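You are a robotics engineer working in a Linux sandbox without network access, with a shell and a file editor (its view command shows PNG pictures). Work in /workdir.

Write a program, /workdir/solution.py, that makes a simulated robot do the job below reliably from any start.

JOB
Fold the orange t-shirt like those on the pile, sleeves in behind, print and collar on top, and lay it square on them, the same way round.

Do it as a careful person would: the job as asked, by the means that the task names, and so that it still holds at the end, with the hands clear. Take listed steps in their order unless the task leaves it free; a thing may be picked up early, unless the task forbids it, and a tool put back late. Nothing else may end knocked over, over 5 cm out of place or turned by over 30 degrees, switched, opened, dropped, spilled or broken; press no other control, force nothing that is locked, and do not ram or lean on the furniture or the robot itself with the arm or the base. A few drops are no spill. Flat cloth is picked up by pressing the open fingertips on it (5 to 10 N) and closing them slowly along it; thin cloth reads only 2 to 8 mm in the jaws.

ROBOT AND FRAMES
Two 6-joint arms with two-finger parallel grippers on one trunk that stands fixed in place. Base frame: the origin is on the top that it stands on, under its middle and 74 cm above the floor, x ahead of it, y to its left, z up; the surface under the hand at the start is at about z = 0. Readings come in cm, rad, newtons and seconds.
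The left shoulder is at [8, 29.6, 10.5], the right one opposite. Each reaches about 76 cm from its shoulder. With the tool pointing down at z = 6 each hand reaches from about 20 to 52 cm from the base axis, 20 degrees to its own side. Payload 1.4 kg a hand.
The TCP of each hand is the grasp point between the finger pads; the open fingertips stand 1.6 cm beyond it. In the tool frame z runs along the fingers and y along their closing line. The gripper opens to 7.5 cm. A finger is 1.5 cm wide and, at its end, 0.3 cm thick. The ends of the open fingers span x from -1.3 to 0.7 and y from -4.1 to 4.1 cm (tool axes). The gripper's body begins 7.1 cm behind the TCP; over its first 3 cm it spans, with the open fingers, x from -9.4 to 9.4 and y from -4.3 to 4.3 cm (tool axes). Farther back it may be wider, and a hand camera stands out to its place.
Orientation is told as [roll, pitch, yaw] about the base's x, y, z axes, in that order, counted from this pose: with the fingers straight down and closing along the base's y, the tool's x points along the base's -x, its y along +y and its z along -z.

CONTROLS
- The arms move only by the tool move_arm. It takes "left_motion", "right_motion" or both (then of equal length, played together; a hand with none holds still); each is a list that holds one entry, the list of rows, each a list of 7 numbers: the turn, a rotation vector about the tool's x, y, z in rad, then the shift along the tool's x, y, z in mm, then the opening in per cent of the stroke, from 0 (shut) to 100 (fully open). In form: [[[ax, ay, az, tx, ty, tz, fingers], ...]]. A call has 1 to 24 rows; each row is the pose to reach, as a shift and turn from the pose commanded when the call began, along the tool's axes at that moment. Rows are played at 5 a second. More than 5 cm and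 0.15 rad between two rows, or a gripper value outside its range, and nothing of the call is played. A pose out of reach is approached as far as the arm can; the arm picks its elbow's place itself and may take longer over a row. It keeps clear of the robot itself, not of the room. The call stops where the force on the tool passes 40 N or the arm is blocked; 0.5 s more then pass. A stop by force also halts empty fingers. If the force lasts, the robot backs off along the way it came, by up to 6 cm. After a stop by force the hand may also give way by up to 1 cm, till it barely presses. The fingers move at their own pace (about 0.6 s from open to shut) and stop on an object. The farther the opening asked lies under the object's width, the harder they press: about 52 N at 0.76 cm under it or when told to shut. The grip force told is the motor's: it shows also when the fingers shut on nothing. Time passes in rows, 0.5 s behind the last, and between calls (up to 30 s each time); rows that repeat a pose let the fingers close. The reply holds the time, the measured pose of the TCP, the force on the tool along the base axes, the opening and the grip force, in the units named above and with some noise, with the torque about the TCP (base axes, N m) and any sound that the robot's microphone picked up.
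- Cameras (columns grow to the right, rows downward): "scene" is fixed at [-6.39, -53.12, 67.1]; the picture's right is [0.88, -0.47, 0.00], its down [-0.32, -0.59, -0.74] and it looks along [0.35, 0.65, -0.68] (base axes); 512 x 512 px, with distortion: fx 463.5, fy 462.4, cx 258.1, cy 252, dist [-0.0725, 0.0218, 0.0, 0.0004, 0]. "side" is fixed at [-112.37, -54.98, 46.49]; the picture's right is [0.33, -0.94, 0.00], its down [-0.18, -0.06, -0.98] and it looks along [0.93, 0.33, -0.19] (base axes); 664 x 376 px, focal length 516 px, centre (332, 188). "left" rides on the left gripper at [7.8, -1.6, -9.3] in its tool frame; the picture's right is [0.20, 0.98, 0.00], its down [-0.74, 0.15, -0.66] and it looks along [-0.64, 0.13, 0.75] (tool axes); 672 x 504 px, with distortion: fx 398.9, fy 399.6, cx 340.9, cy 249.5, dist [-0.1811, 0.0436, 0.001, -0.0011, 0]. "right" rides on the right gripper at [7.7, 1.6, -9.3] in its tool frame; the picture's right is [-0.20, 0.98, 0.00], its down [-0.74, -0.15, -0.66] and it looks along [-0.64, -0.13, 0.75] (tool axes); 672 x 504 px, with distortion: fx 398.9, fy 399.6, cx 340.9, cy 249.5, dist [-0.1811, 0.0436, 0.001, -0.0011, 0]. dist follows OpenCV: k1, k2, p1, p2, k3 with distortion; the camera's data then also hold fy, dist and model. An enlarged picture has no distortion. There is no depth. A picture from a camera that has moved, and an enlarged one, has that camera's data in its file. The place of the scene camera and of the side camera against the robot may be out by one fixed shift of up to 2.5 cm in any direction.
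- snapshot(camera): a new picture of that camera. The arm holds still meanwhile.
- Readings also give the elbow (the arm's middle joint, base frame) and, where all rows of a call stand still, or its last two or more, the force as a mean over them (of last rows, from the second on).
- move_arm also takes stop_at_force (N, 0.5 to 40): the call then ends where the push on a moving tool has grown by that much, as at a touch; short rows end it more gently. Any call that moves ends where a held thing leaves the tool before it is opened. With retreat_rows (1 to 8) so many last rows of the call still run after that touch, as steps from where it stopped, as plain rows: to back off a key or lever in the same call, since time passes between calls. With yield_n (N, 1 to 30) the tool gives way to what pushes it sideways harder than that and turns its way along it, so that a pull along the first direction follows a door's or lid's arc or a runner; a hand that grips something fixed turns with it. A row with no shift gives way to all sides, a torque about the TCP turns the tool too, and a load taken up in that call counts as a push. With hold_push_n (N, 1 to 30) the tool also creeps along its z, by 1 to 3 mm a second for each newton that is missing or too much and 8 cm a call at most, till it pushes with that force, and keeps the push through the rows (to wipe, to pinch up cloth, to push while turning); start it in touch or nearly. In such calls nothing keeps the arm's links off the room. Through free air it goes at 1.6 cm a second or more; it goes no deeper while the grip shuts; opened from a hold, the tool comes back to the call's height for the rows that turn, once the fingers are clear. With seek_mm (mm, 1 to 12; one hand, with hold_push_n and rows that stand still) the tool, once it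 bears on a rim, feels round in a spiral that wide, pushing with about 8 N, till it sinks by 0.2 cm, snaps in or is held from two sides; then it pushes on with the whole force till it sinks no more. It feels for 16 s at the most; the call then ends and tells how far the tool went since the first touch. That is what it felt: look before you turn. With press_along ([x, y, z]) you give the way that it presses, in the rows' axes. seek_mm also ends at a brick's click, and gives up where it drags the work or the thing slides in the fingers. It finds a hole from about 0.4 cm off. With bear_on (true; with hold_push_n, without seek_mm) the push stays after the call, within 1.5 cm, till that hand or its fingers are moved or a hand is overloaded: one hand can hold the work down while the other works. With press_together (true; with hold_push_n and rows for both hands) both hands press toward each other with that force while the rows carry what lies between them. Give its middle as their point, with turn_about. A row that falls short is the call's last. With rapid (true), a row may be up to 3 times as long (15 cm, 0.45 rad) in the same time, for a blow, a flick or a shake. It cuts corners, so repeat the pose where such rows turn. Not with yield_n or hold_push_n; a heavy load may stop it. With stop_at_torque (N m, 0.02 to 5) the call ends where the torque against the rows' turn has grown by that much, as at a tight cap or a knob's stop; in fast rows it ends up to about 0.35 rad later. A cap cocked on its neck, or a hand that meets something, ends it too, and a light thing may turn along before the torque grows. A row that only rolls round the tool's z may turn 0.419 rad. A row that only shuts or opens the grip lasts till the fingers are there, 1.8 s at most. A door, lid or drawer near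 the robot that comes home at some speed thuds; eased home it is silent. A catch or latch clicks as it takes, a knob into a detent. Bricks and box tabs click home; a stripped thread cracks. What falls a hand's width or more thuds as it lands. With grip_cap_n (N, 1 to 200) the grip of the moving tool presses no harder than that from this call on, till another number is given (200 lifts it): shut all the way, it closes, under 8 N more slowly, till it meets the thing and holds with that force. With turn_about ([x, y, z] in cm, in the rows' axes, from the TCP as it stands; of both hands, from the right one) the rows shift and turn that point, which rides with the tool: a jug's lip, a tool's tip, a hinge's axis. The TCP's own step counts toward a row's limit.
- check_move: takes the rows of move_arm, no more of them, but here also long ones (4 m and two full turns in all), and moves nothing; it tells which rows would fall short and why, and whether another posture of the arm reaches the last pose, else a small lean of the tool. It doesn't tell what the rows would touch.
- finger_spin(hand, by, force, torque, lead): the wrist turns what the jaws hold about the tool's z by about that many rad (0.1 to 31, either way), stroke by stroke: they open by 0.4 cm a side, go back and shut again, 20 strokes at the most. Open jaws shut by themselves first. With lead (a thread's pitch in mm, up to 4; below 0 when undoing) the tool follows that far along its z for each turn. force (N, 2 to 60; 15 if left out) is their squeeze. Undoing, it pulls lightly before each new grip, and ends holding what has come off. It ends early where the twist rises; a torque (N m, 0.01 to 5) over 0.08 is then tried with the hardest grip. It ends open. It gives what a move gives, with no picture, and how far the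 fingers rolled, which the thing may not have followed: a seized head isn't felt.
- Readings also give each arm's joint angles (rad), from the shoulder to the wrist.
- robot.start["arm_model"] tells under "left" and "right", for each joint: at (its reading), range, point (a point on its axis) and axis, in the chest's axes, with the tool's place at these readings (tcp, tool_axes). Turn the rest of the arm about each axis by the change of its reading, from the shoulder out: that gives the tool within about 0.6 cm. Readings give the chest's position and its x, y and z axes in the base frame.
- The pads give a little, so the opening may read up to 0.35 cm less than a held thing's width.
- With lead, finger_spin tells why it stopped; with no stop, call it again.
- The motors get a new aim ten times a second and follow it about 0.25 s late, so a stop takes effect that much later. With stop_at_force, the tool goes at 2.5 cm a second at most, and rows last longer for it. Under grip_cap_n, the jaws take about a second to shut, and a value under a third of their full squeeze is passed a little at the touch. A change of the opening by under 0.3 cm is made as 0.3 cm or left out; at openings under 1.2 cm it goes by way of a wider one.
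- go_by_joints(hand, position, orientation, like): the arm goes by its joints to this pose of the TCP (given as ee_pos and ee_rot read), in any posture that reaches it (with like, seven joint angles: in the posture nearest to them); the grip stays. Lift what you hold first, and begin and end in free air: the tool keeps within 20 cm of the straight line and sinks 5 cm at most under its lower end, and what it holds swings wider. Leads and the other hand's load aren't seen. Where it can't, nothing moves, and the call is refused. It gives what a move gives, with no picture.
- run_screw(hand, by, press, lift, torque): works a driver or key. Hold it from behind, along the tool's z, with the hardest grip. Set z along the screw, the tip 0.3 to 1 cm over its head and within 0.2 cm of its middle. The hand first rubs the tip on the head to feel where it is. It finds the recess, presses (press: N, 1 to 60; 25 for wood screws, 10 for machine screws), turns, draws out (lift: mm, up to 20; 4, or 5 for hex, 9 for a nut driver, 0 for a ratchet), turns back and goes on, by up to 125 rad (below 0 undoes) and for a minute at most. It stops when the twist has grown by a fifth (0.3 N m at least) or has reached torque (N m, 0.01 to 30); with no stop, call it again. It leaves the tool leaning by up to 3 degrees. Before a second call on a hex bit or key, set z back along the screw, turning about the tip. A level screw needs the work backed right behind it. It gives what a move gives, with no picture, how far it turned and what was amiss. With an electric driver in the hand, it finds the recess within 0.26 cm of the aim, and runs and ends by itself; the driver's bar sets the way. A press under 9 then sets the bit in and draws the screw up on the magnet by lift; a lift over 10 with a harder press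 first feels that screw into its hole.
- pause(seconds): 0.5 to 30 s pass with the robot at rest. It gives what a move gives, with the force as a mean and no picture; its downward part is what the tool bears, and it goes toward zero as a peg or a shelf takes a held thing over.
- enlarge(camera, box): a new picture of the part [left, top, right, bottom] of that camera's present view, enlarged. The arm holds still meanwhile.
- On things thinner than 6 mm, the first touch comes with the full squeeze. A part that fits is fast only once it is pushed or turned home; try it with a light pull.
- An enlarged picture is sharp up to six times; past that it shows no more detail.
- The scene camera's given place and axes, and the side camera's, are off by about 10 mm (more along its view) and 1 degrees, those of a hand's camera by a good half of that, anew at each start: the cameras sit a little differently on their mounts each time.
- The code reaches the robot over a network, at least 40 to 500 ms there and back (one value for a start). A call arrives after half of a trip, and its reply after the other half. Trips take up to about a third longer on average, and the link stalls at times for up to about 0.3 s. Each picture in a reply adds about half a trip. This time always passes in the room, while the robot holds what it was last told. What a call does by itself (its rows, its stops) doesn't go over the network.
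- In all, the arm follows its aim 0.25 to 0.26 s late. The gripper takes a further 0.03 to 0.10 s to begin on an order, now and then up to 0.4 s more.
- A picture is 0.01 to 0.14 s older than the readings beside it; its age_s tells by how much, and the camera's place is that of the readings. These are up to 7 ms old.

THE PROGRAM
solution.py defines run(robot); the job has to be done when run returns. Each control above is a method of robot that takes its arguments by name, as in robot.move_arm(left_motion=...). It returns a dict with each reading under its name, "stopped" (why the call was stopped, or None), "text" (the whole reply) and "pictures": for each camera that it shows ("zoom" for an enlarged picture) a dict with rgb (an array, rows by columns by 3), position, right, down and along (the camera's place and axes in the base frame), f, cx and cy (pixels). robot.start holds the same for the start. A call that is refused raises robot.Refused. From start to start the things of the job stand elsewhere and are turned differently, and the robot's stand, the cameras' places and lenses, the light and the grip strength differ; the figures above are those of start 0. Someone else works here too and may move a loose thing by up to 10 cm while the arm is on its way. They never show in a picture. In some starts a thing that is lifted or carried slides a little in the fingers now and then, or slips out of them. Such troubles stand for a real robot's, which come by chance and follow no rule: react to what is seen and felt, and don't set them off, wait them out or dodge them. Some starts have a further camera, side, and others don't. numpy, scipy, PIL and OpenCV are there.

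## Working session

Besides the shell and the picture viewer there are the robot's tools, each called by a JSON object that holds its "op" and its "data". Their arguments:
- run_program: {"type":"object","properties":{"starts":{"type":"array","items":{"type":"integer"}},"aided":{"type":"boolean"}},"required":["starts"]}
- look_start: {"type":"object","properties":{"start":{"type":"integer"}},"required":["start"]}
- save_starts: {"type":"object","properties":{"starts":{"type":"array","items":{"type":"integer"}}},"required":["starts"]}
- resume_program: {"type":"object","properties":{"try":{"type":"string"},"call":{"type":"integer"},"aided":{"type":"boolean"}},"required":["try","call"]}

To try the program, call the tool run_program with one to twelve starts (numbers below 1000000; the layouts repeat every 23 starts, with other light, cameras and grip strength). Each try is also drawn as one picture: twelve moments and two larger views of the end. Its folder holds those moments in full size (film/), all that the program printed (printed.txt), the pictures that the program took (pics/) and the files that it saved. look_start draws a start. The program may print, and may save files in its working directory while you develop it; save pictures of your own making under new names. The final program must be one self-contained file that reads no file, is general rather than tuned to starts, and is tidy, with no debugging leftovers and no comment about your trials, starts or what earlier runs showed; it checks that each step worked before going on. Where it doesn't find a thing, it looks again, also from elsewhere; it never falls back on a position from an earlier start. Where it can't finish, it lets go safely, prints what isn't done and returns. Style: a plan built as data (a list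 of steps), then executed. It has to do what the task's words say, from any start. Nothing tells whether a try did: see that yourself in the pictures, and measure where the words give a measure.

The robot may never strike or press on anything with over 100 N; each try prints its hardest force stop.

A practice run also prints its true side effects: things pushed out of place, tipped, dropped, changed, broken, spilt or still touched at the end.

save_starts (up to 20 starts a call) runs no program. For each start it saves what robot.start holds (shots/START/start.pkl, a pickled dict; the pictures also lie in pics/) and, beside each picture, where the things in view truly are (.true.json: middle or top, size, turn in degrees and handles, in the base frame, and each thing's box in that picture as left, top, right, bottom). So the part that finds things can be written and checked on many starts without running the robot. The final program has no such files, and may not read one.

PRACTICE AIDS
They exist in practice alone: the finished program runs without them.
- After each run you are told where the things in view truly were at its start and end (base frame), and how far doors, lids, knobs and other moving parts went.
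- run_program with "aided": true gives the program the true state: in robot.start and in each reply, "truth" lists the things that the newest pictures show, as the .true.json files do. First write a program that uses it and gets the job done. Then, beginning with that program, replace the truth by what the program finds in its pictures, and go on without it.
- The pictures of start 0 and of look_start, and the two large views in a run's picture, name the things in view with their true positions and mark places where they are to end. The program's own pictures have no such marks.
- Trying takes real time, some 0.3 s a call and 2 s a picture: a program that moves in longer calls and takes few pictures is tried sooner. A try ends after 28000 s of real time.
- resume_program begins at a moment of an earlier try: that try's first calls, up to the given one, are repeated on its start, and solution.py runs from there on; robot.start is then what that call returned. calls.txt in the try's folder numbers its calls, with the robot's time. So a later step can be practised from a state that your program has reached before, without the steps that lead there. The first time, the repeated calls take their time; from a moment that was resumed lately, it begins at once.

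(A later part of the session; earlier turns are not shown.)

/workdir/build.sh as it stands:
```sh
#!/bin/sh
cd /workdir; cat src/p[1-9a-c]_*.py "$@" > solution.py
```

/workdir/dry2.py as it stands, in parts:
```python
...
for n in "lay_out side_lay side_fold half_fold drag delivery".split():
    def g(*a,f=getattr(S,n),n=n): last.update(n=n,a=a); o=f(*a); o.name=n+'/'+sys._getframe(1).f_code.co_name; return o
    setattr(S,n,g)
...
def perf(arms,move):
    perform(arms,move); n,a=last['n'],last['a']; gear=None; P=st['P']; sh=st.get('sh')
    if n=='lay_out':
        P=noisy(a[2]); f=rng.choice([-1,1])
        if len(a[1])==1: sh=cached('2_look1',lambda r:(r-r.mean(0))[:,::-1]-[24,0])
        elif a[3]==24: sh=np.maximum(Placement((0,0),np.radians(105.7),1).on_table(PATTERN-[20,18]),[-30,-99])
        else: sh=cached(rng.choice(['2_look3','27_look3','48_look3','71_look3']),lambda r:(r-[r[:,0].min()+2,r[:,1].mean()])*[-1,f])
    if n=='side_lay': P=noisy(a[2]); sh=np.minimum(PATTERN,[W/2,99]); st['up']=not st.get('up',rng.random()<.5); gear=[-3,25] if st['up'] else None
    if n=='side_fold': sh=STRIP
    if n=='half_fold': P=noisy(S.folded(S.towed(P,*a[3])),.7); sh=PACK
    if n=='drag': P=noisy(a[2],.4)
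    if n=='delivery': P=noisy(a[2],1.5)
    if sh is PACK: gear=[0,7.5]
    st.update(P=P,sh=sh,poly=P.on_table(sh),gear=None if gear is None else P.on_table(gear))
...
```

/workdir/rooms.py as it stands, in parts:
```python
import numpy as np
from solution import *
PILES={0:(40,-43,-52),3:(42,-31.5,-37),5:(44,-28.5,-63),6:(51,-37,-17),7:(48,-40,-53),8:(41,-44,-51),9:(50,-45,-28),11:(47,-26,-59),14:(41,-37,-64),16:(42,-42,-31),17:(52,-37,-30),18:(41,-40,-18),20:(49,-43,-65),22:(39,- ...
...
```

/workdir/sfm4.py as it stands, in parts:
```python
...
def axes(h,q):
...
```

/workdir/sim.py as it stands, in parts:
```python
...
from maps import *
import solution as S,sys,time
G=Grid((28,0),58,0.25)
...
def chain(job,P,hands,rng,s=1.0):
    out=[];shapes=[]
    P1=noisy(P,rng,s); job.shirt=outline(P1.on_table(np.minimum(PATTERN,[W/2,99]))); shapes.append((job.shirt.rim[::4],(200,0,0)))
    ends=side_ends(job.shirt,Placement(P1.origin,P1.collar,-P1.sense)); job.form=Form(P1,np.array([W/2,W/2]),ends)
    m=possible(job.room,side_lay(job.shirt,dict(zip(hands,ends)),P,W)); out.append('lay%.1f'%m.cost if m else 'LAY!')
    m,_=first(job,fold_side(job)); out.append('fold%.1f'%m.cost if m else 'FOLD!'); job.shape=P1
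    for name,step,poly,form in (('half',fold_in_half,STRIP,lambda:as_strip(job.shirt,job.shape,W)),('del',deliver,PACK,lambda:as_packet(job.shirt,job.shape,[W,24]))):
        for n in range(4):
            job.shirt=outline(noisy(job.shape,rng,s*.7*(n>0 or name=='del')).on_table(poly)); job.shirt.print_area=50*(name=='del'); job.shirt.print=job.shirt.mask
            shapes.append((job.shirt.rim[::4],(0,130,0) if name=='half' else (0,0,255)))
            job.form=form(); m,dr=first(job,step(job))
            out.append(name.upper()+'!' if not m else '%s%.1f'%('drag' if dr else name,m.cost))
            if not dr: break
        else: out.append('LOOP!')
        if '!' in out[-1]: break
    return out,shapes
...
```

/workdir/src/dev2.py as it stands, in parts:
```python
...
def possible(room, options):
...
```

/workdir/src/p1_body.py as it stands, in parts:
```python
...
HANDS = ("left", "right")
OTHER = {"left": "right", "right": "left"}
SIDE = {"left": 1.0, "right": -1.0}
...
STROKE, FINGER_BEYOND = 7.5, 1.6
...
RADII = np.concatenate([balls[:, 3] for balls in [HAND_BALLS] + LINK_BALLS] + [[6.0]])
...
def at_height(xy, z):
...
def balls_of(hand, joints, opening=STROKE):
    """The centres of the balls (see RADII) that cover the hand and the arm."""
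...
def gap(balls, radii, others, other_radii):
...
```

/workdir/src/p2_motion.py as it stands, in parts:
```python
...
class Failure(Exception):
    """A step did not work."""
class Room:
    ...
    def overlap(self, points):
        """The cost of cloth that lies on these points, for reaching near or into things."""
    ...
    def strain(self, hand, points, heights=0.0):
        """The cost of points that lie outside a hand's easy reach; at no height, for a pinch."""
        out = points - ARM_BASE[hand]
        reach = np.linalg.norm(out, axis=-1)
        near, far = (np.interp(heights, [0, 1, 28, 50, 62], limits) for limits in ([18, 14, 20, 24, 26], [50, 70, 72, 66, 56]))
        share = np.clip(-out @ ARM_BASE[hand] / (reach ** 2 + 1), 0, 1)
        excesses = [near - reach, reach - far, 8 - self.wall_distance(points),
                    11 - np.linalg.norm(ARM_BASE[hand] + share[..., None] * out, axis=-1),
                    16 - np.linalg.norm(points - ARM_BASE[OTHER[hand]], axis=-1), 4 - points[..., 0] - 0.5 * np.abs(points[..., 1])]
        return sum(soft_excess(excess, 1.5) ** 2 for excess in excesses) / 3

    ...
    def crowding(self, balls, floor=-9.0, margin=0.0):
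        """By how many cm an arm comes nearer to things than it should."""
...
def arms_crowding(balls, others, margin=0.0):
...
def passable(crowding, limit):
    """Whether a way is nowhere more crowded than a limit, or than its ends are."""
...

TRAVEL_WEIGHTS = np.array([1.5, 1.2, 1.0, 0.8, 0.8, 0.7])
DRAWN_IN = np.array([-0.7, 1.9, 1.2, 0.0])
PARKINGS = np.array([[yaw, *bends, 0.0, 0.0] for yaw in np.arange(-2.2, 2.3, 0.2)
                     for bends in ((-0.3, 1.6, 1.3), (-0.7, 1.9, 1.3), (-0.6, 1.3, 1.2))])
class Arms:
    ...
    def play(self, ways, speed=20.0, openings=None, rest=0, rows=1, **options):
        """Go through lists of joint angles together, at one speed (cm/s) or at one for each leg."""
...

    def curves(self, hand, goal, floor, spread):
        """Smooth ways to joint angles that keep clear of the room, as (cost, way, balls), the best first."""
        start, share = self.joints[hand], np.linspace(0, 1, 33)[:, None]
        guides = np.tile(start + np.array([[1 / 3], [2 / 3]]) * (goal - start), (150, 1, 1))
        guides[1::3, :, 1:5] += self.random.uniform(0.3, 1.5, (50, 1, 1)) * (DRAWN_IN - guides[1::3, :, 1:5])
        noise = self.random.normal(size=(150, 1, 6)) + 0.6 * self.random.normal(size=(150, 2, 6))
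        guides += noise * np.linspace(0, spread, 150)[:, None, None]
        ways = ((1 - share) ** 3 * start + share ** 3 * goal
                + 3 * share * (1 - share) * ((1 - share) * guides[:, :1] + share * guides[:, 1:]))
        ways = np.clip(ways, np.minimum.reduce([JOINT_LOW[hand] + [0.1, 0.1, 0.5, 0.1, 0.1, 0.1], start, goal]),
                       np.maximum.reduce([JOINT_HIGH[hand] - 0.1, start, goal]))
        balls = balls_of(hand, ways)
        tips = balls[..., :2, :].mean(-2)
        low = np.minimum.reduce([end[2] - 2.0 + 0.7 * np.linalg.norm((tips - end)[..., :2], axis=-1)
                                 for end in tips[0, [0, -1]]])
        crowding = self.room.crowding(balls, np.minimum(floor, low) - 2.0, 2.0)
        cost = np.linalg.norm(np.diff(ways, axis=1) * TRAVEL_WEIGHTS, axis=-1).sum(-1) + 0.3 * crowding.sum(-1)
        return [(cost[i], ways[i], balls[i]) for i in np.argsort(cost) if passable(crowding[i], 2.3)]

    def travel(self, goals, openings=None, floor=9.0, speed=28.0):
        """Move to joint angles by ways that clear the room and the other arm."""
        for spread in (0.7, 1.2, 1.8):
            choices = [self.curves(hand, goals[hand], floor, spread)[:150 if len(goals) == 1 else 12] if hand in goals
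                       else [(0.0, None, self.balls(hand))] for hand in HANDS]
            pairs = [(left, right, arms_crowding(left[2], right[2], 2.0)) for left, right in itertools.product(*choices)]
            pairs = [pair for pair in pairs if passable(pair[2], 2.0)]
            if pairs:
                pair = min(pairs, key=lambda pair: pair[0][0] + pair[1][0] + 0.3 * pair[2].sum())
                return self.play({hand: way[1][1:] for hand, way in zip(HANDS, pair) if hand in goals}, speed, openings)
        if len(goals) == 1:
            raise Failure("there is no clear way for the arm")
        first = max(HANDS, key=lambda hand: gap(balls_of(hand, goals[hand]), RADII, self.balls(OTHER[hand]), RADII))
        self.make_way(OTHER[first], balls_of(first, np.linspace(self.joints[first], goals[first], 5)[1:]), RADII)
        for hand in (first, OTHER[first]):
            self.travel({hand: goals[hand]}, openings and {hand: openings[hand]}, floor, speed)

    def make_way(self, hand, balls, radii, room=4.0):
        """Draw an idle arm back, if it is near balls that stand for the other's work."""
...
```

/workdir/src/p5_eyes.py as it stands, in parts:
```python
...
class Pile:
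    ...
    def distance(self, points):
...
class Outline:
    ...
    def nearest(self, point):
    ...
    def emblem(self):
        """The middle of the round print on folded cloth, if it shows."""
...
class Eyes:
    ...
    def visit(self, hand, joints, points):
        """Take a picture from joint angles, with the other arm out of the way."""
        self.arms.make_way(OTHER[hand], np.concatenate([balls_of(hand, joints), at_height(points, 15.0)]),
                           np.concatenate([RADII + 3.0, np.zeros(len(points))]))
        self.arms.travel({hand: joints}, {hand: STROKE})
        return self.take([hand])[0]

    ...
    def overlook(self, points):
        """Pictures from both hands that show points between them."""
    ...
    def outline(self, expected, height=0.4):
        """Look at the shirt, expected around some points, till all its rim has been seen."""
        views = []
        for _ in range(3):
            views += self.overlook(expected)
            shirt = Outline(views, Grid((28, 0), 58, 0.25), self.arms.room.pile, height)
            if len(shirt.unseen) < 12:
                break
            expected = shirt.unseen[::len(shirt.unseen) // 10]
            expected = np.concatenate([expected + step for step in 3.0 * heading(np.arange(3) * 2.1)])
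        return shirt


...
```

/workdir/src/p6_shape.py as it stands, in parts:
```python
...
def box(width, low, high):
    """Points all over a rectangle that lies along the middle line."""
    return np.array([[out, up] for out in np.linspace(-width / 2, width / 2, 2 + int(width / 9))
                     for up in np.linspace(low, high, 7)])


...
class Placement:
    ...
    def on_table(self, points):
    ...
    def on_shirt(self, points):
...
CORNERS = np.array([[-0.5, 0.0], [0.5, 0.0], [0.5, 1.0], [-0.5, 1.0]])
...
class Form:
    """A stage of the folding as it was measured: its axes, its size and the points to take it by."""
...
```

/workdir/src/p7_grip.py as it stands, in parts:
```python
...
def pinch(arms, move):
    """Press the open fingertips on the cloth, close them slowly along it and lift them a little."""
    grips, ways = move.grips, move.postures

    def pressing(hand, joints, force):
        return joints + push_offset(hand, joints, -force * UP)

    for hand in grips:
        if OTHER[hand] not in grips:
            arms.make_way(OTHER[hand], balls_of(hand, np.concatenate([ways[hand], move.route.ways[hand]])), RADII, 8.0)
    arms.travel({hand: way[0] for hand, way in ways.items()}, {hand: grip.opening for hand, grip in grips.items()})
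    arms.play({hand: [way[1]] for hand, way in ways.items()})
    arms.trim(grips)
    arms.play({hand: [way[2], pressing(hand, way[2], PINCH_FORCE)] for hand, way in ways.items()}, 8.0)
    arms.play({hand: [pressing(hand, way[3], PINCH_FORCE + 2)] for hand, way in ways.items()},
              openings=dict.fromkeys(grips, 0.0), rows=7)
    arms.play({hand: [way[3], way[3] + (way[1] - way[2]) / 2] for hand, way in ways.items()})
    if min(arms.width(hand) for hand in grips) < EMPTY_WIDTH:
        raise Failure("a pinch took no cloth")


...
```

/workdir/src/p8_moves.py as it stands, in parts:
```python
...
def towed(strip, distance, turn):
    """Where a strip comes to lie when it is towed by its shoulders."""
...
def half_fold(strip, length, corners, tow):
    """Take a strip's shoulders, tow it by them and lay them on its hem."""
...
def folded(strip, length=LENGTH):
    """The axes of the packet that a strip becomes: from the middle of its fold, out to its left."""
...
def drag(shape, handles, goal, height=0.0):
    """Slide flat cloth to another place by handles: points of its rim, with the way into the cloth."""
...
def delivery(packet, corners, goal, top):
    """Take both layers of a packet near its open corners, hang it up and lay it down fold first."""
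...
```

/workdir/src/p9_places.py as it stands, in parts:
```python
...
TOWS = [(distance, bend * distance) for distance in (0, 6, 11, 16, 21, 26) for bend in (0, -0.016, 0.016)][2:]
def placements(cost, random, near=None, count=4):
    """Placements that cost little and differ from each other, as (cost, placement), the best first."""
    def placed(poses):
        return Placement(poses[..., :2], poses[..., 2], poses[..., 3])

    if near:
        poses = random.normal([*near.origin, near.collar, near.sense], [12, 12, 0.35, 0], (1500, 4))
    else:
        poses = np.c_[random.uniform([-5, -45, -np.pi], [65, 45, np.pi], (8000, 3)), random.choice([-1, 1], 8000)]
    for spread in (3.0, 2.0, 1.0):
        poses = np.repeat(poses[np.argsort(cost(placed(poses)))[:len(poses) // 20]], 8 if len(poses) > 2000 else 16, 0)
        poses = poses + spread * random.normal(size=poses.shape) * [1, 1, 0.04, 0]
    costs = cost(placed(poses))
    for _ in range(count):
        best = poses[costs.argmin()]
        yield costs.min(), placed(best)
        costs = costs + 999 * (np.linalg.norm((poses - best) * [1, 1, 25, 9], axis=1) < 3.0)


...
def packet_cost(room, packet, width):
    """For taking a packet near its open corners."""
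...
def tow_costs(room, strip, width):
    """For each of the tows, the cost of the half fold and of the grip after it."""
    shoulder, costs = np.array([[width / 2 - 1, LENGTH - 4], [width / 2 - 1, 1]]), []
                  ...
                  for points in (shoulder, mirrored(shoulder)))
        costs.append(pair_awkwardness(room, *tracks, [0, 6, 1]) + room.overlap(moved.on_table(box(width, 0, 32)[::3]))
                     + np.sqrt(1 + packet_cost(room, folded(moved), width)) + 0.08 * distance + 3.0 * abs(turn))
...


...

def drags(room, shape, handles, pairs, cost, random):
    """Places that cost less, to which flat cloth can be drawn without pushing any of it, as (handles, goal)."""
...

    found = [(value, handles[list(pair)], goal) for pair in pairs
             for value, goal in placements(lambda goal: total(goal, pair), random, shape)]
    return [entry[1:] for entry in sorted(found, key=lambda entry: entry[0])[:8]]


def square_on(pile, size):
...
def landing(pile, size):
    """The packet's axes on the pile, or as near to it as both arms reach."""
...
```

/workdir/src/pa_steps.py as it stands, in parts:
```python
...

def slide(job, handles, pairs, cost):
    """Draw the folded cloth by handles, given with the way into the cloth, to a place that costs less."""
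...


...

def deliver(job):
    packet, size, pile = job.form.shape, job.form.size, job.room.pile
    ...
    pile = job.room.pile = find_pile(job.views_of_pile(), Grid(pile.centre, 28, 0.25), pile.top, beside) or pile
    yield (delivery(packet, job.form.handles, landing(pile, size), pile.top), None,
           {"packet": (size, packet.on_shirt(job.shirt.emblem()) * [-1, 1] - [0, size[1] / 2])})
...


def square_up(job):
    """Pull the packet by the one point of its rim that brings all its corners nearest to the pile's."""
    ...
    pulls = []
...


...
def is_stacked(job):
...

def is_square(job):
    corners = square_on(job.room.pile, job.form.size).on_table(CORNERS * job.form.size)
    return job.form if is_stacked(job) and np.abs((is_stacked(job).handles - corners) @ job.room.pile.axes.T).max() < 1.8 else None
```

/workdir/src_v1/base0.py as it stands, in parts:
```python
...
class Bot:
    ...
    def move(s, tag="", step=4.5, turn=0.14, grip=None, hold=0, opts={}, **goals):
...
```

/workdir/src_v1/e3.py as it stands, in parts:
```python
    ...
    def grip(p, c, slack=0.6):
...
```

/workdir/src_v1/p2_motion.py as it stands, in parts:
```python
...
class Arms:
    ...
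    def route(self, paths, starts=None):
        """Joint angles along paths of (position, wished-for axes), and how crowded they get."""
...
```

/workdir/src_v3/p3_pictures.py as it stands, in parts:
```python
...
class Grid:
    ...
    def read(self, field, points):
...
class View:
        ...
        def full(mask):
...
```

```bash
cd /workdir; python3 - <<'EOF'
def sub(f,a,b):
    s=open(f).read(); assert a in s,(f,a); open(f,'w').write(s.replace(a,b))
f='src/p2_motion.py'
sub(f,'''    def curves(self, hand, goal, floor, spread):''','''    def curves(self, hand, start, goal, spread):''')
sub(f,"start, share = self.joints[hand], np.linspace(0, 1, 33)[:, None]","share = np.linspace(0, 1, 33)[:, None]")
sub(f,"np.minimum(floor, low) - 2.0","np.minimum(TRAVEL_HEIGHT, low) - 2.0")
sub(f,"TRAVEL_WEIGHTS = ","TRAVEL_HEIGHT, TRAVEL_SPEED = 11.0, 28.0\nTRAVEL_WEIGHTS = ")
s=open(f).read()
s=s[:s.index('    def travel(')]+'''    def ways_between(self, starts, goals):
        """Ways to joint angles for one or both arms at once that clear the room and each other, if there are any."""
        for spread in (0.7, 1.2, 1.8):
            choices = [self.curves(hand, starts[hand], goals[hand], spread)[:150 if len(goals) == 1 else 12]
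                       if hand in goals else [(0.0, None, balls_of(hand, starts[hand]))] for hand in HANDS]
            pairs = [(left, right, arms_crowding(left[2], right[2], 2.0)) for left, right in itertools.product(*choices)]
            pairs = [pair for pair in pairs if passable(pair[2], 2.0)]
            if pairs:
                pair = min(pairs, key=lambda pair: pair[0][0] + pair[1][0] + 0.3 * pair[2].sum())
                return {hand: way[1][1:] for hand, way in zip(HANDS, pair) if hand in goals}
        return None

    def parking(self, hand, balls, radii):
        """A drawn-back posture that keeps away from balls that stand for the other arm's work."""
        balls, radii = balls.reshape(-1, 3), np.broadcast_to(radii, balls.shape[:-1]).ravel()
        postures = np.concatenate([PARKINGS, [self.joints[hand]]])
        parked = balls_of(hand, postures)
        cost = (3.0 * self.room.crowding(parked, 10.0, 2.0) + 9.0 * (SIDE[hand] * postures[:, 0] < -1.3)
                + np.maximum(11.0 - gap(parked, RADII, balls, radii), 0)
                + np.linalg.norm((postures - self.joints[hand]) * TRAVEL_WEIGHTS, axis=1))
        return postures[cost.argmin()]

    def detours(self, goals):
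        """Series of stages that lead to the goals: at once, one arm after the other, or by way of parking."""
        yield [goals]
        parked = {hand: {hand: self.parking(hand, balls_of(other, np.linspace(self.joints[other], goals[other], 5)), RADII)}
                  for hand, other in OTHER.items()}
        for count in range(3):
            for first, second in OTHER.items():
                for waiting in itertools.permutations((second, first)[:count]):
                    yield [parked[hand] for hand in waiting] + [{first: goals[first]}, {second: goals[second]}]

    def travel(self, goals, openings):
        """Move both arms to joint angles through free air."""
        for stages in self.detours(goals):
            starts, legs = dict(self.joints), []
            for stage in stages:
                legs.append(all(legs) and self.ways_between(starts, stage))
                starts.update(stage)
            if all(legs):
                for leg in legs:
                    self.play(leg, TRAVEL_SPEED, {hand: openings[hand] for hand in leg if hand in openings})
                return
        raise Failure("there is no clear way for the arms")
'''
open(f,'w').write(s)
sub('src/p5_eyes.py','''        self.arms.make_way(OTHER[hand], np.concatenate([balls_of(hand, joints), at_height(points, 15.0)]),
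                           np.concatenate([RADII + 3.0, np.zeros(len(points))]))
        self.arms.travel({hand: joints}, {hand: STROKE})
''','''        parked = self.arms.parking(OTHER[hand], np.concatenate([balls_of(hand, joints), at_height(points, 15.0)]),
                                   np.concatenate([RADII, np.full(len(points), -4.0)]))
        self.arms.travel({hand: joints, OTHER[hand]: parked}, dict.fromkeys(HANDS, STROKE))
''')
sub('src/p7_grip.py','''    for hand in grips:
        if OTHER[hand] not in grips:
            arms.make_way(OTHER[hand], balls_of(hand, np.concatenate([ways[hand], move.route.ways[hand]])), RADII, 8.0)
    arms.travel({hand: way[0] for hand, way in ways.items()}, {hand: grip.opening for hand, grip in grips.items()})
''','''    arms.travel({hand: ways[hand][0] if hand in grips else
                 arms.parking(hand, balls_of(other, np.concatenate([ways[other], move.route.ways[other]])), RADII + 4.0)
                 for hand, other in OTHER.items()}, {hand: grip.opening for hand, grip in grips.items()})
''')
f='src/pa_steps.py'
s=open(f).read()
s=s[:s.index('def is_square')]+'''def is_square(job):
    form, pile = is_stacked(job), job.room.pile
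    if not form:
        return None
    misses = form.handles - square_on(pile, form.size).on_table(CORNERS * form.size)
    return form if np.abs(misses @ pile.axes.T).max() < 1.8 else None
'''
open(f,'w').write(s)
EOF
./build.sh src/dev2.py; export OMP_NUM_THREADS=1; time (echo 0 2 3 4 5 6 9 10 11 13 14 1 | tr ' ' '\n' | timeout 550 xargs -P2 -I{} timeout 150 python3 dry2.py {} {})
```

```text
L2 string_out:0 string_out:0 stretch:0 side_lay:1 side_fold:0 drag:4 half_fold:0 delivery:0 drag:0 !! The shirt is folded and lies square on the pile. 19
L0 string_out:0 string_out:0 stretch:0 side_lay:4 side_lay:4 side_fold:0 half_fold:0 delivery:0 drag:0 !! The shirt is folded and lies square on the pile. 20
L4 string_out:0 string_out:0 stretch:0 side_lay:0 side_lay:0 side_fold:0 drag:4 half_fold:0 delivery:0 drag:0 !! The shirt is folded and lies square on the pile. 21
L3 string_out:0 string_out:0 stretch:0 stretch:1 lay_by_side:4 side_lay:3 side_fold:0 drag:0 half_fold:0 drag:1 delivery:0 !! The shirt is folded and lies square on the pile. 27
L6 string_out:0 string_out:0 stretch:0 lay_by_side:4 side_lay:0 side_lay:0 side_fold:0 half_fold:0 delivery:0 drag:0 !! The shirt is folded and lies square on the pile. 18
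L5 string_out:2 string_out:0 !! A move had to be broken off: there is no clear way for the arms. string_out:0 stretch:0 side_lay:0 side_lay:0 side_fold:0 drag:0 half_fold:0 delivery:0 drag:0 drag:0 !! The shirt is folded and lies square on the pile. 24
L10 string_out:0 string_out:0 stretch:0 side_lay:2 side_lay:2 side_fold:0 half_fold:0 delivery:0 !! The shirt is folded and lies square on the pile. 13
L9 string_out:0 string_out:0 stretch:2 stretch:0 side_lay:4 side_fold:0 half_fold:0 delivery:0 drag:0 !! The shirt is folded and lies square on the pile. 16
L11 string_out:0 string_out:0 stretch:0 stretch:0 side_lay:0 side_lay:0 side_fold:0 drag:0 half_fold:0 drag:1 delivery:0 !! The shirt is folded and lies square on the pile. 25
L13 string_out:0 string_out:0 stretch:0 stretch:1 stretch:40 side_lay:0 side_lay:0 side_fold:0 drag:1 half_fold:0 delivery:0 drag:0 !! The shirt is folded and lies square on the pile. 27
L1 string_out:0 string_out:0 stretch:0 side_lay:4 side_fold:0 half_fold:0 delivery:0 !! The shirt is folded and lies square on the pile. 16
L14 string_out:2 string_out:4 stretch:0 stretch:27 stretch:5 side_lay:0 stretch:33 side_lay:0 NO MOVE after 1 stretch:0 side_lay:0 side_lay:0 side_fold:0 drag:3 drag:4 drag:4 drag:4 drag:4 drag:4 string_out:2 string_out:0 stretch:0 side_lay:0 side_lay:0 side_fold:0 drag:2 drag:4 drag:4 drag:4 drag:3 drag:4 string_out:0 string_out:0 stretch:0 stretch:2 side_lay:3 side_lay:3 side_fold:0 drag:1 half_fold:0 delivery:0 !! The shirt is folded and lies square on the pile. 132
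real	3m57.748s
user	5m46.904s
sys	0m9.429s
```

```bash
cd /workdir; rm -f v/m.png; export OMP_NUM_THREADS=1; python3 sim.py 14 22 3; grep SURV /tmp/dry/*/brief.txt | cut -c1-12,60-
```

```text
/tmp/dry/0/b, 22.0)] right 8 [55.2 -1. ] -142 -1 left 11 [ 59.1 -17.5] 142 1
/tmp/dry/1/bt 6 [48.5 41.1] -101 -1 left 6 [55.7 -1.1] 137 1
/tmp/dry/10/7.0)] right 10 [35.1 32.4] -104 1 left 12 [54.5  3.4] 166 1
/tmp/dry/11/5, 22.0)] right 33 [52.4  2. ] -148 -1 left 25 [ 19.  -18.6] 34 1
/tmp/dry/13/7.0)] right 14 [34.2 35.8] -105 1 left 12 [54.3  4.2] 168 1
/tmp/dry/14/5, 22.0)] right 12 [54.7 -3.8] -153 -1 left 16 [ 20.2 -21.6] 35 1
/tmp/dry/2/b.0)] right 6 [32.7 23.1] -102 1 left 6 [ 33.5 -23.4] 103 -1
/tmp/dry/3/b, 22.0)] right 30 [53.8  0.6] -147 -1 left 24 [ 18.6 -18.6] 34 1
/tmp/dry/4/b.0)] right 6 [32.9 23.1] -103 1 left 6 [ 33.  -23.3] 102 -1
/tmp/dry/5/b, 22.0)] right 30 [53.2 -0. ] -153 -1 left 24 [ 18.7 -18.5] 34 1
/tmp/dry/6/b, 22.0)] right 9 [55.4 -0.5] -142 -1 left 16 [ 20.3 -22.3] 35 1
/tmp/dry/9/b, 22.0)] right 7 [55.1  0.2] -136 -1 left 11 [ 56.3 -16.2] 141 1Traceback (most recent call last):
  File "/workdir/sim.py", line 41, in <module>
    out,shapes=chain(job,P,hands,job.random); print('L%d sl=%s c%.0f'%(k,hands[1],c),P.origin.round(),round(np.degrees(P.collar)),P.sense,*out,'%.0fs'%(time.time()-t),flush=True)
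               ~~~~~^^^^^^^^^^^^^^^^^^^^^^^^
  File "/workdir/sim.py", line 22, in chain
    m=possible(job.room,side_lay(job.shirt,dict(zip(hands,ends)),P,W)); out.append('lay%.1f'%m.cost if m else 'LAY!')
  File "/workdir/solution.py", line 2017, in possible
    if not m or sys._getframe(1).f_code.co_name != "attempt": JOB.misses = getattr(JOB, "misses", 0) + 1; return m
                                                                                   ^^^
NameError: name 'JOB' is not defined. Did you mean: 'Job'?
```

View /workdir/v/m.png

```text
The path /workdir/v/m.png does not exist. Please provide a valid path.
```

```bash
cd /workdir; cat > build.sh <<'EOF'
#!/bin/sh
cd /workdir; cat src/p[1-9a-c]_*.py > lib.py; cat lib.py "$@" > solution.py
EOF
./build.sh src/dev2.py; sed -i 's/from solution import/from lib import/' rooms.py; sed -i 's/import solution as S,sys,time/import lib as S,sys,time\nS.find_pile=lambda *a:None; Job.views_of_pile=lambda s:None; Outline.emblem=lambda s:s.gear/; s/job.shirt.print=job.shirt.mask/job.shirt.gear=job.shirt.rectangle(job.shape)[0].on_table([0,7])/' sim.py;  export OMP_NUM_THREADS=1; python3 sim.py 14 22 3
```

```text
L14 sl=right c13 [55. -5.] -154 -1.0 lay1.1 fold0.8 drag0.2 half4.0 del2.2 6s
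L14 sl=right c13 [55. -5.] -154 -1.0 lay1.2 fold1.3 drag0.5 drag0.6 drag0.8 half3.6 del2.0 19s
L14 sl=left c16 [ 19. -21.] 31 1.0 lay1.1 fold0.3 drag0.7 half1.2 drag0.7 del0.7 7s
L14 sl=left c16 [ 19. -21.] 31 1.0 lay2.5 fold0.6 drag0.8 half2.2 drag0.6 del0.7 13s
L22 sl=right c24 [54. -2.] -153 -1.0 lay1.9 fold2.5 drag0.2 half3.5 del1.2 6s
L22 sl=right c24 [54. -2.] -153 -1.0 lay2.4 fold2.9 drag0.3 drag0.4 drag0.5 half4.0 del2.3 19s
L22 sl=left c21 [ 59. -13.] 147 1.0 lay1.6 FOLD! half1.2 del1.3 2s
L22 sl=left c21 [ 59. -13.] 147 1.0 LAY! FOLD! half1.3 del1.8 3s
L3 sl=right c32 [53.  2.] -146 -1.0 LAY! FOLD! drag0.3 half2.3 del1.2 5s
L3 sl=right c32 [53.  2.] -146 -1.0 LAY! FOLD! drag0.3 drag0.4 drag0.3 half2.7 del1.1 18s
L3 sl=left c25 [ 18. -19.] 34 1.0 lay1.7 fold0.6 drag0.5 half1.2 drag0.9 del1.4 7s
L3 sl=left c25 [ 18. -19.] 34 1.0 lay3.4 FOLD! drag0.9 half2.6 drag0.7 del0.9 12s
```

View /workdir/v/m.png

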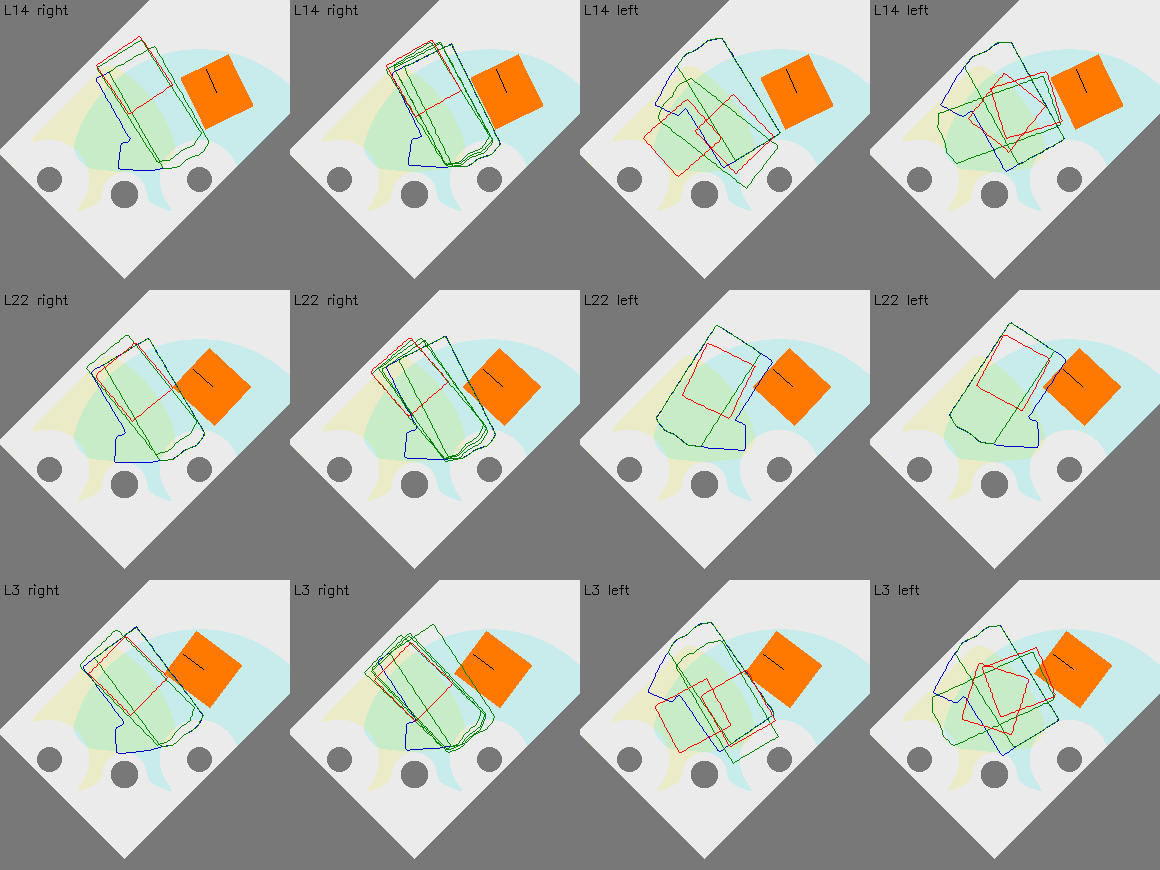

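```bash
cd /workdir; cat > ed.py <<'EOF'
import glob
def F(n): return glob.glob('/workdir/src/%s*.py'%n)[0]
def sub(n,a,b):
    f=F(n); s=open(f).read(); assert a in s,(f,a); open(f,'w').write(s.replace(a,b))
def between(n,a,b,new):
    f=F(n); s=open(f).read(); i=s.index(a); j=s.index(b,i) if b else len(s); open(f,'w').write(s[:i]+new+s[j:])
EOF
python3 - <<'EOF'
from ed import *
sub('p6',"for up in np.linspace(low, high, 7)])","for up in np.linspace(low, high, 2 + int((high - low) / 4))])")
sub('p2',"4 - points[..., 0] - 0.5 * np.abs(points[..., 1])]","4 - points[..., 0] - 0.5 * np.abs(points[..., 1]),\n                    6 - self.pile.distance(points) - 3 * np.array(heights)]")
sub('p9',"box(width, 0, 32)[::3]","box(width, 0, 30)[::2]")
sub('p9',"[1, 1, 25, 9], axis=1) < 3.0)","[1, 1, 25, 9], axis=1) < (6.0 if near else 3.0))")
sub('p9',"key=lambda entry: entry[0])[:8]]","key=lambda entry: entry[0])[:12]]")
between('pa','def slide(','def deliver(','''def slide(job, handles, cost, next_moves):
    """Draw the folded cloth by two of some handles to a place where the next move comes easily."""
    room, shape, size = job.room, job.form.shape, job.form.size
    covered, handles, doubtful = box(size[0], 0, size[1]), np.array(handles, float), []
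    handles[:, :2] = [shape.on_shirt(job.shirt.nearest(point)) for point in shape.on_table(handles[:, :2])]
    for pair, goal in drags(room, shape, handles, lambda goal: cost(goal) + room.overlap(goal.on_table(covered)), job.random):
        proposal = drag(shape, pair, goal), goal.on_table(box(size[0] + 4, -2, size[1] + 2)), {"shape": goal}
        moves = (possible(room, options)
                 for options, *_ in next_moves(Form(goal, size, goal.on_table(shape.on_shirt(np.array(job.form.handles))))))
        if any(move and move.cost < 2.6 for move in itertools.islice(moves, 2)):
            yield proposal
        else:
            doubtful.append(proposal)
    yield from doubtful


def fold_in_half(job):
    width, length = job.form.size

    def folds(strip):
        costs = tow_costs(job.room, strip.shape, width)
        for index in np.argsort(costs)[:4]:
            packet = folded(towed(strip.shape, *TOWS[index]), length)
            if costs[index] < 40:
                yield (half_fold(strip.shape, length, strip.handles, TOWS[index]), packet.on_table(box(27, -3, 27)),
                       {"shape": packet, "height": 1.3})

    yield from folds(job.form)
    yield from slide(job, [[sign * width / 2, up, -sign, 0] for up in (4, length - 7) for sign in (-1, 1)],
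                     lambda goal: tow_costs(job.room, goal, width).min(0), folds)


''')
between('pa','    yield (delivery(packet','def square_up','''    known = {"packet": (size, packet.on_shirt(job.shirt.emblem()) * [-1, 1] - [0, size[1] / 2])}

    def deliveries(form):
        yield delivery(form.shape, form.handles, landing(pile, size), pile.top), None, known

    yield from deliveries(job.form)
    yield from slide(job, [[sign * size[0] / 2, up, -sign, way] for up, way in ((0, 1), (size[1] - 5, 0)) for sign in (-1, 1)],
                     lambda goal: packet_cost(job.room, goal, size[0]), deliveries)


''')
sub('p9',"def drags(room, shape, handles, pairs, cost, random):","def drags(room, shape, handles, cost, random):")
sub('p9',"goal) for pair in pairs\n","goal) for pair in itertools.combinations(range(len(handles)), 2)\n")
sub('p5',"            views += self.overlook(expected)\n","            views += self.overlook(expected[::1 + len(expected) // 40])\n")
EOF
./build.sh src/dev2.py; export OMP_NUM_THREADS=1; time (echo 14 22 16 19 | tr ' ' '\n' | timeout 550 xargs -P2 -I{} timeout 150 python3 dry2.py {} {})
```

```text
L16 string_out:0 string_out:0 stretch:0 lay_by_side:4 side_lay:0 side_lay:0 side_fold:0 half_fold:0 delivery:0 drag:0 !! The shirt is folded and lies square on the pile. 22
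L19 string_out:0 string_out:0 stretch:0 side_lay:0 side_lay:0 side_fold:0 drag:5 string_out:0 string_out:0 stretch:0 side_lay:1 side_lay:1 side_fold:0 drag:2 string_out:0 string_out:0 stretch:0 side_lay:1 side_lay:1 side_fold:0 drag:2 string_out:0 string_out:0 stretch:0 stretch:0 side_lay:1 side_lay:1 side_fold:0 drag:2 string_out:0 string_out:0 stretch:0 side_lay:1 side_lay:1 side_fold:0 drag:5 string_out:0 string_out:0 stretch:0 stretch:0 side_lay:1 side_lay:1 side_fold:0 drag:4 string_out:0 string_out:0 stretch:0 stretch:38 side_lay:0 side_lay:0 side_fold:0 half_fold:0 drag:2 NO MOVE after 25 string_out:0 string_out:0 stretch:0 side_lay:0 side_lay:0 side_fold:0 !! Stopped, as too many moves did not work. Not done: fold its collar over onto its hem; lay it on the pile; set it square on the pile. 143
real	4m53.867s
user	7m26.923s
sys	0m14.460s
```

```bash
cd /workdir; python3 - <<'EOF'
s=open('dry2.py').read()
s=s.replace("last.update(n=n,a=a); o=f(*a);","o=f(*a); [setattr(q,'last',(n,a)) for G in o for q in G.values()];").replace("n,a=last['n'],last['a']","n,a=next(iter(move.grips.values())).last")
open('dry2.py','w').write(s)
EOF
export OMP_NUM_THREADS=1; time (echo 14 19 | tr ' ' '\n' | xargs -P2 -I{} timeout 60 python3 dry2.py {} {})
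```

```text
L19 string_out:0 string_out:0 stretch:0 side_lay:0 side_lay:0 side_fold:0 drag:5 half_fold:0 delivery:0 drag:0 drag:0 !! The shirt is folded and lies square on the pile. 27
L14 string_out:2 string_out:0 stretch:0 stretch:27 stretch:0 side_lay:0 stretch:33 side_lay:0 NO MOVE after 1 stretch:1 side_lay:0 side_lay:0 side_fold:0 drag:17 half_fold:0 drag:2 delivery:0 drag:0 !! The shirt is folded and lies square on the pile. 49
real	0m50.098s
user	1m13.544s
sys	0m2.573s
```

```bash
cd /workdir; echo "REAL = 2200" > src/cfg.py; ./build.sh src/dev2.py src/cfg.py; df -h /workdir | tail -1; free -g | head -2
```

```text
/dev/vda        252G  4.8G   77G   6% /
               total        used        free      shared  buff/cache   available
Mem:               3           0           2           0           0           3
```

{"op": "run_program", "data": {"starts": [0,1,2,3,4,5,6,9,10,13,16,19], "aided": true}}

```text
start 0: the program ran to its end; ended at 501 s after 309 calls; force stops 1, the hardest at 40 N; side effects: none; picture: runs/034_start0/film.png
truly, at the start (base frame, cm): orange t-shirt middle [16.4, -9.9, 2.6], its own corners (two of the hem, then the upper outer ends) [[12.0, -12.3, 0.2], [17.9, -10.2, 2.7], [4.0, -11.7, 0.2], [21.2, -17.2, 0.1]], the middle of its top edge [13.4, 2.3, 0.3], 20% lying open; folded orange t-shirt middle [40.2, -42.7, 3.1], turned -52.0 degrees; folded orange t-shirt middle [40.2, -43.0, 1.0], turned -54.0 degrees
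truly, at the end (base frame, cm): orange t-shirt middle [36.0, -12.7, 0.7], its own corners (two of the hem, then the upper outer ends) [[23.7, -25.8, 0.2], [24.4, -19.8, 2.8], [59.2, -11.0, 0.1], [20.5, 8.4, 0.2]], the middle of its top edge [48.6, 3.6, 0.2], 69% lying open; folded orange t-shirt middle [40.2, -43.4, 3.1], turned -46.0 degrees; folded orange t-shirt middle [38.6, -44.3, 1.0], turned -52.0 degrees

start 1: the program ran to its end; ended at 491 s after 281 calls; force stops 0; side effects: none; picture: runs/034_start1/film.png
truly, at the start (base frame, cm): orange t-shirt middle [23.8, 13.0, 2.6], its own corners (two of the hem, then the upper outer ends) [[23.3, 18.0, 0.2], [23.0, 11.8, 2.7], [27.0, 25.2, 0.2], [15.2, 11.4, 0.1]], the middle of its top edge [36.3, 11.1, 0.3], 20% lying open
truly, at the end (base frame, cm): orange t-shirt middle [41.3, 17.4, 1.4], its own corners (two of the hem, then the upper outer ends) [[30.8, -7.8, 0.5], [24.0, 22.9, 0.2], [41.2, 21.8, 2.2], [61.2, 8.1, 0.8]], the middle of its top edge [36.3, 20.1, 1.7], 47% lying open

start 2: the program ran to its end; ended at 555 s after 291 calls; force stops 0; side effects: none; picture: runs/034_start2/film.png
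truly, at the start (base frame, cm): orange t-shirt middle [19.9, -1.0, 2.6], its own corners (two of the hem, then the upper outer ends) [[15.3, 0.6, 0.2], [20.7, -2.3, 2.7], [10.2, 7.0, 0.2], [17.8, -9.5, 0.1]], the middle of its top edge [27.0, 9.5, 0.3], 20% lying open; folded orange t-shirt middle [23.3, -51.9, 3.1], turned -107.0 degrees; folded orange t-shirt middle [23.2, -51.6, 1.0], turned -109.0 degrees
truly, at the end (base frame, cm): orange t-shirt middle [27.1, 0.4, 0.7], its own corners (two of the hem, then the upper outer ends) [[21.9, 15.3, 2.6], [18.1, 21.6, 0.1], [50.4, 7.9, 0.9], [16.0, -21.5, 1.7]], the middle of its top edge [39.4, -16.0, 0.2], 75% lying open

start 3: the program ran to its end; ended at 542 s after 318 calls; force stops 0; side effects: none; picture: runs/034_start3/film.png
truly, at the start (base frame, cm): orange t-shirt middle [18.9, -8.0, 2.6], its own corners (two of the hem, then the upper outer ends) [[14.0, -9.0, 0.2], [20.3, -8.7, 2.7], [6.4, -6.2, 0.2], [21.5, -16.4, 0.1]], the middle of its top edge [19.4, 4.6, 0.3], 20% lying open; folded orange t-shirt middle [42.2, -31.5, 3.1], turned -37.0 degrees; folded orange t-shirt middle [41.6, -30.8, 1.0], turned -39.0 degrees
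truly, at the end (base frame, cm): orange t-shirt middle [34.7, 6.2, 0.9], its own corners (two of the hem, then the upper outer ends) [[28.2, 18.3, 1.5], [31.8, 20.7, 0.2], [54.9, -4.6, 4.4], [12.5, -2.4, 0.1]], the middle of its top edge [37.4, -13.7, 0.2], 62% lying open

start 4: the program ran to its end; ended at 581 s after 359 calls; force stops 0; side effects: none; picture: runs/034_start4/film.png
truly, at the start (base frame, cm): orange t-shirt middle [12.8, 2.8, 2.6], its own corners (two of the hem, then the upper outer ends) [[8.1, 4.3, 0.2], [13.6, 1.5, 2.7], [2.9, 10.5, 0.2], [10.9, -5.8, 0.1]], the middle of its top edge [19.5, 13.5, 0.3], 20% lying open; folded orange t-shirt middle [27.2, -49.5, 3.1], turned -86.0 degrees; folded orange t-shirt middle [27.2, -49.0, 1.0], turned -89.0 degrees
truly, at the end (base frame, cm): orange t-shirt middle [37.5, -0.9, 1.6], its own corners (two of the hem, then the upper outer ends) [[31.7, 21.8, 1.3], [36.8, -1.7, 3.5], [35.1, -22.4, 0.6], [44.3, -6.9, 2.2]], the middle of its top edge [35.9, -9.0, 0.2], 37% lying open

start 5: the program ran to its end; ended at 531 s after 346 calls; force stops 0; side effects: none; picture: runs/034_start5/film.png
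truly, at the start (base frame, cm): orange t-shirt middle [20.6, -12.6, 2.6], its own corners (two of the hem, then the upper outer ends) [[15.8, -13.8, 0.2], [22.0, -13.3, 2.7], [8.1, -11.1, 0.2], [23.3, -21.0, 0.1]], the middle of its top edge [20.9, -0.1, 0.3], 20% lying open; folded orange t-shirt middle [44.2, -28.5, 3.1], turned -63.0 degrees; folded orange t-shirt middle [43.9, -28.3, 1.0], turned -65.0 degrees
truly, at the end (base frame, cm): orange t-shirt middle [26.2, -2.0, 1.0], its own corners (two of the hem, then the upper outer ends) [[48.2, -6.2, 0.5], [42.4, 0.1, 0.2], [23.2, -15.4, 0.1], [15.3, -13.5, 1.6]], the middle of its top edge [6.1, -2.5, 0.2], 49% lying open

start 6: the program ran to its end; ended at 670 s after 470 calls; force stops 0; side effects: none; picture: runs/034_start6/film.png
truly, at the start (base frame, cm): orange t-shirt middle [17.8, -8.1, 2.6], its own corners (two of the hem, then the upper outer ends) [[13.3, -10.3, 0.2], [19.3, -8.5, 2.7], [5.3, -9.5, 0.2], [22.4, -15.6, 0.1]], the middle of its top edge [15.1, 4.2, 0.3], 20% lying open; folded orange t-shirt middle [51.2, -37.1, 3.1], turned -17.0 degrees; folded orange t-shirt middle [50.8, -37.2, 1.0], turned -19.0 degrees
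truly, at the end (base frame, cm): orange t-shirt middle [38.7, -16.1, 1.3], its own corners (two of the hem, then the upper outer ends) [[47.7, 6.6, 0.2], [58.8, -7.5, 1.4], [27.8, -21.9, 2.2], [20.9, -5.4, 0.3]], the middle of its top edge [27.8, -29.8, 0.2], 53% lying open; folded orange t-shirt middle [51.2, -37.1, 3.1], turned -17.0 degrees; folded orange t-shirt middle [50.8, -37.2, 1.0], turned -19.0 degrees

start 9: the program ran to its end; ended at 563 s after 307 calls; force stops 0; side effects: none; picture: runs/034_start9/film.png
truly, at the start (base frame, cm): orange t-shirt middle [16.2, -4.9, 2.6], its own corners (two of the hem, then the upper outer ends) [[11.4, -6.4, 0.2], [17.6, -5.5, 2.7], [3.6, -4.3, 0.2], [19.5, -13.0, 0.1]], the middle of its top edge [15.5, 7.7, 0.3], 20% lying open; folded orange t-shirt middle [50.5, -45.1, 3.1], turned -28.0 degrees; folded orange t-shirt middle [49.7, -44.6, 1.0], turned -31.0 degrees
truly, at the end (base frame, cm): orange t-shirt middle [39.3, -14.5, 1.2], its own corners (two of the hem, then the upper outer ends) [[59.8, -10.5, 0.4], [47.5, 6.8, 1.0], [17.1, -9.8, 0.7], [33.0, -21.2, 0.2]], the middle of its top edge [33.2, -29.8, 2.4], 59% lying open; folded orange t-shirt middle [50.5, -45.1, 3.1], turned -28.0 degrees; folded orange t-shirt middle [49.7, -44.6, 1.0], turned -31.0 degrees

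start 10: the program ran to its end; ended at 502 s after 241 calls; force stops 0; side effects: none; picture: runs/034_start10/film.png
truly, at the start (base frame, cm): orange t-shirt middle [21.9, 6.8, 2.6], its own corners (two of the hem, then the upper outer ends) [[17.9, 9.8, 0.2], [22.2, 5.3, 2.7], [15.2, 17.4, 0.2], [17.2, -0.6, 0.1]], the middle of its top edge [31.8, 14.5, 0.3], 20% lying open; folded orange t-shirt middle [29.3, -27.9, 3.1], turned -109.0 degrees; folded orange t-shirt middle [29.1, -27.5, 1.0], turned -111.0 degrees
truly, at the end (base frame, cm): orange t-shirt middle [35.9, 18.2, 1.3], its own corners (two of the hem, then the upper outer ends) [[43.0, 39.5, 0.2], [31.4, 39.4, 0.4], [37.3, 12.9, 0.3], [35.7, 16.9, 3.0]], the middle of its top edge [39.1, -2.9, 1.2], 39% lying open

start 13: the program ran to its end; ended at 516 s after 290 calls; force stops 0; side effects: none; picture: runs/034_start13/film.png
truly, at the start (base frame, cm): orange t-shirt middle [23.3, 4.4, 2.6], its own corners (two of the hem, then the upper outer ends) [[19.3, 7.4, 0.2], [23.6, 2.9, 2.7], [16.4, 15.0, 0.2], [18.6, -3.1, 0.1]], the middle of its top edge [33.1, 12.2, 0.3], 20% lying open; folded orange t-shirt middle [28.7, -25.3, 3.1], turned -63.0 degrees; folded orange t-shirt middle [28.3, -25.1, 1.0], turned -66.0 degrees
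truly, at the end (base frame, cm): orange t-shirt middle [36.1, 23.1, 2.0], its own corners (two of the hem, then the upper outer ends) [[26.0, 12.5, 0.2], [29.7, 10.0, 0.2], [40.4, 34.3, 1.2], [42.3, 37.9, 0.1]], the middle of its top edge [34.1, 21.5, 0.2], 35% lying open

start 16: the program ran to its end; ended at 573 s after 279 calls; force stops 0; side effects: none; picture: runs/034_start16/film.png
truly, at the start (base frame, cm): orange t-shirt middle [18.2, -6.1, 2.6], its own corners (two of the hem, then the upper outer ends) [[13.3, -7.2, 0.2], [19.5, -6.8, 2.7], [5.7, -4.4, 0.2], [20.8, -14.5, 0.1]], the middle of its top edge [18.7, 6.4, 0.3], 20% lying open; folded orange t-shirt middle [42.3, -42.5, 3.1], turned -31.0 degrees; folded orange t-shirt middle [41.6, -41.9, 1.0], turned -34.0 degrees
truly, at the end (base frame, cm): orange t-shirt middle [37.7, 2.1, 1.7], its own corners (two of the hem, then the upper outer ends) [[27.8, 9.0, 1.0], [24.0, 21.3, 0.8], [39.0, -3.4, 0.2], [44.3, -16.2, 0.1]], the middle of its top edge [42.0, 4.9, 0.2], 38% lying open

start 19: the program ran to its end; ended at 543 s after 272 calls; force stops 0; side effects: none; picture: runs/034_start19/film.png
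truly, at the start (base frame, cm): orange t-shirt middle [19.6, -1.5, 2.6], its own corners (two of the hem, then the upper outer ends) [[15.1, 0.8, 0.2], [20.2, -2.9, 2.7], [11.0, 7.8, 0.2], [16.2, -9.6, 0.1]], the middle of its top edge [27.9, 7.9, 0.3], 19% lying open; folded orange t-shirt middle [26.3, -36.9, 3.1], turned -84.0 degrees; folded orange t-shirt middle [26.4, -36.2, 1.0], turned -87.0 degrees
truly, at the end (base frame, cm): orange t-shirt middle [28.2, -1.1, 0.8], its own corners (two of the hem, then the upper outer ends) [[45.2, 20.5, 0.6], [39.2, -3.5, 0.4], [28.1, -18.3, 0.7], [8.4, 14.7, 1.5]], the middle of its top edge [10.5, -12.6, 0.2], 68% lying open
```

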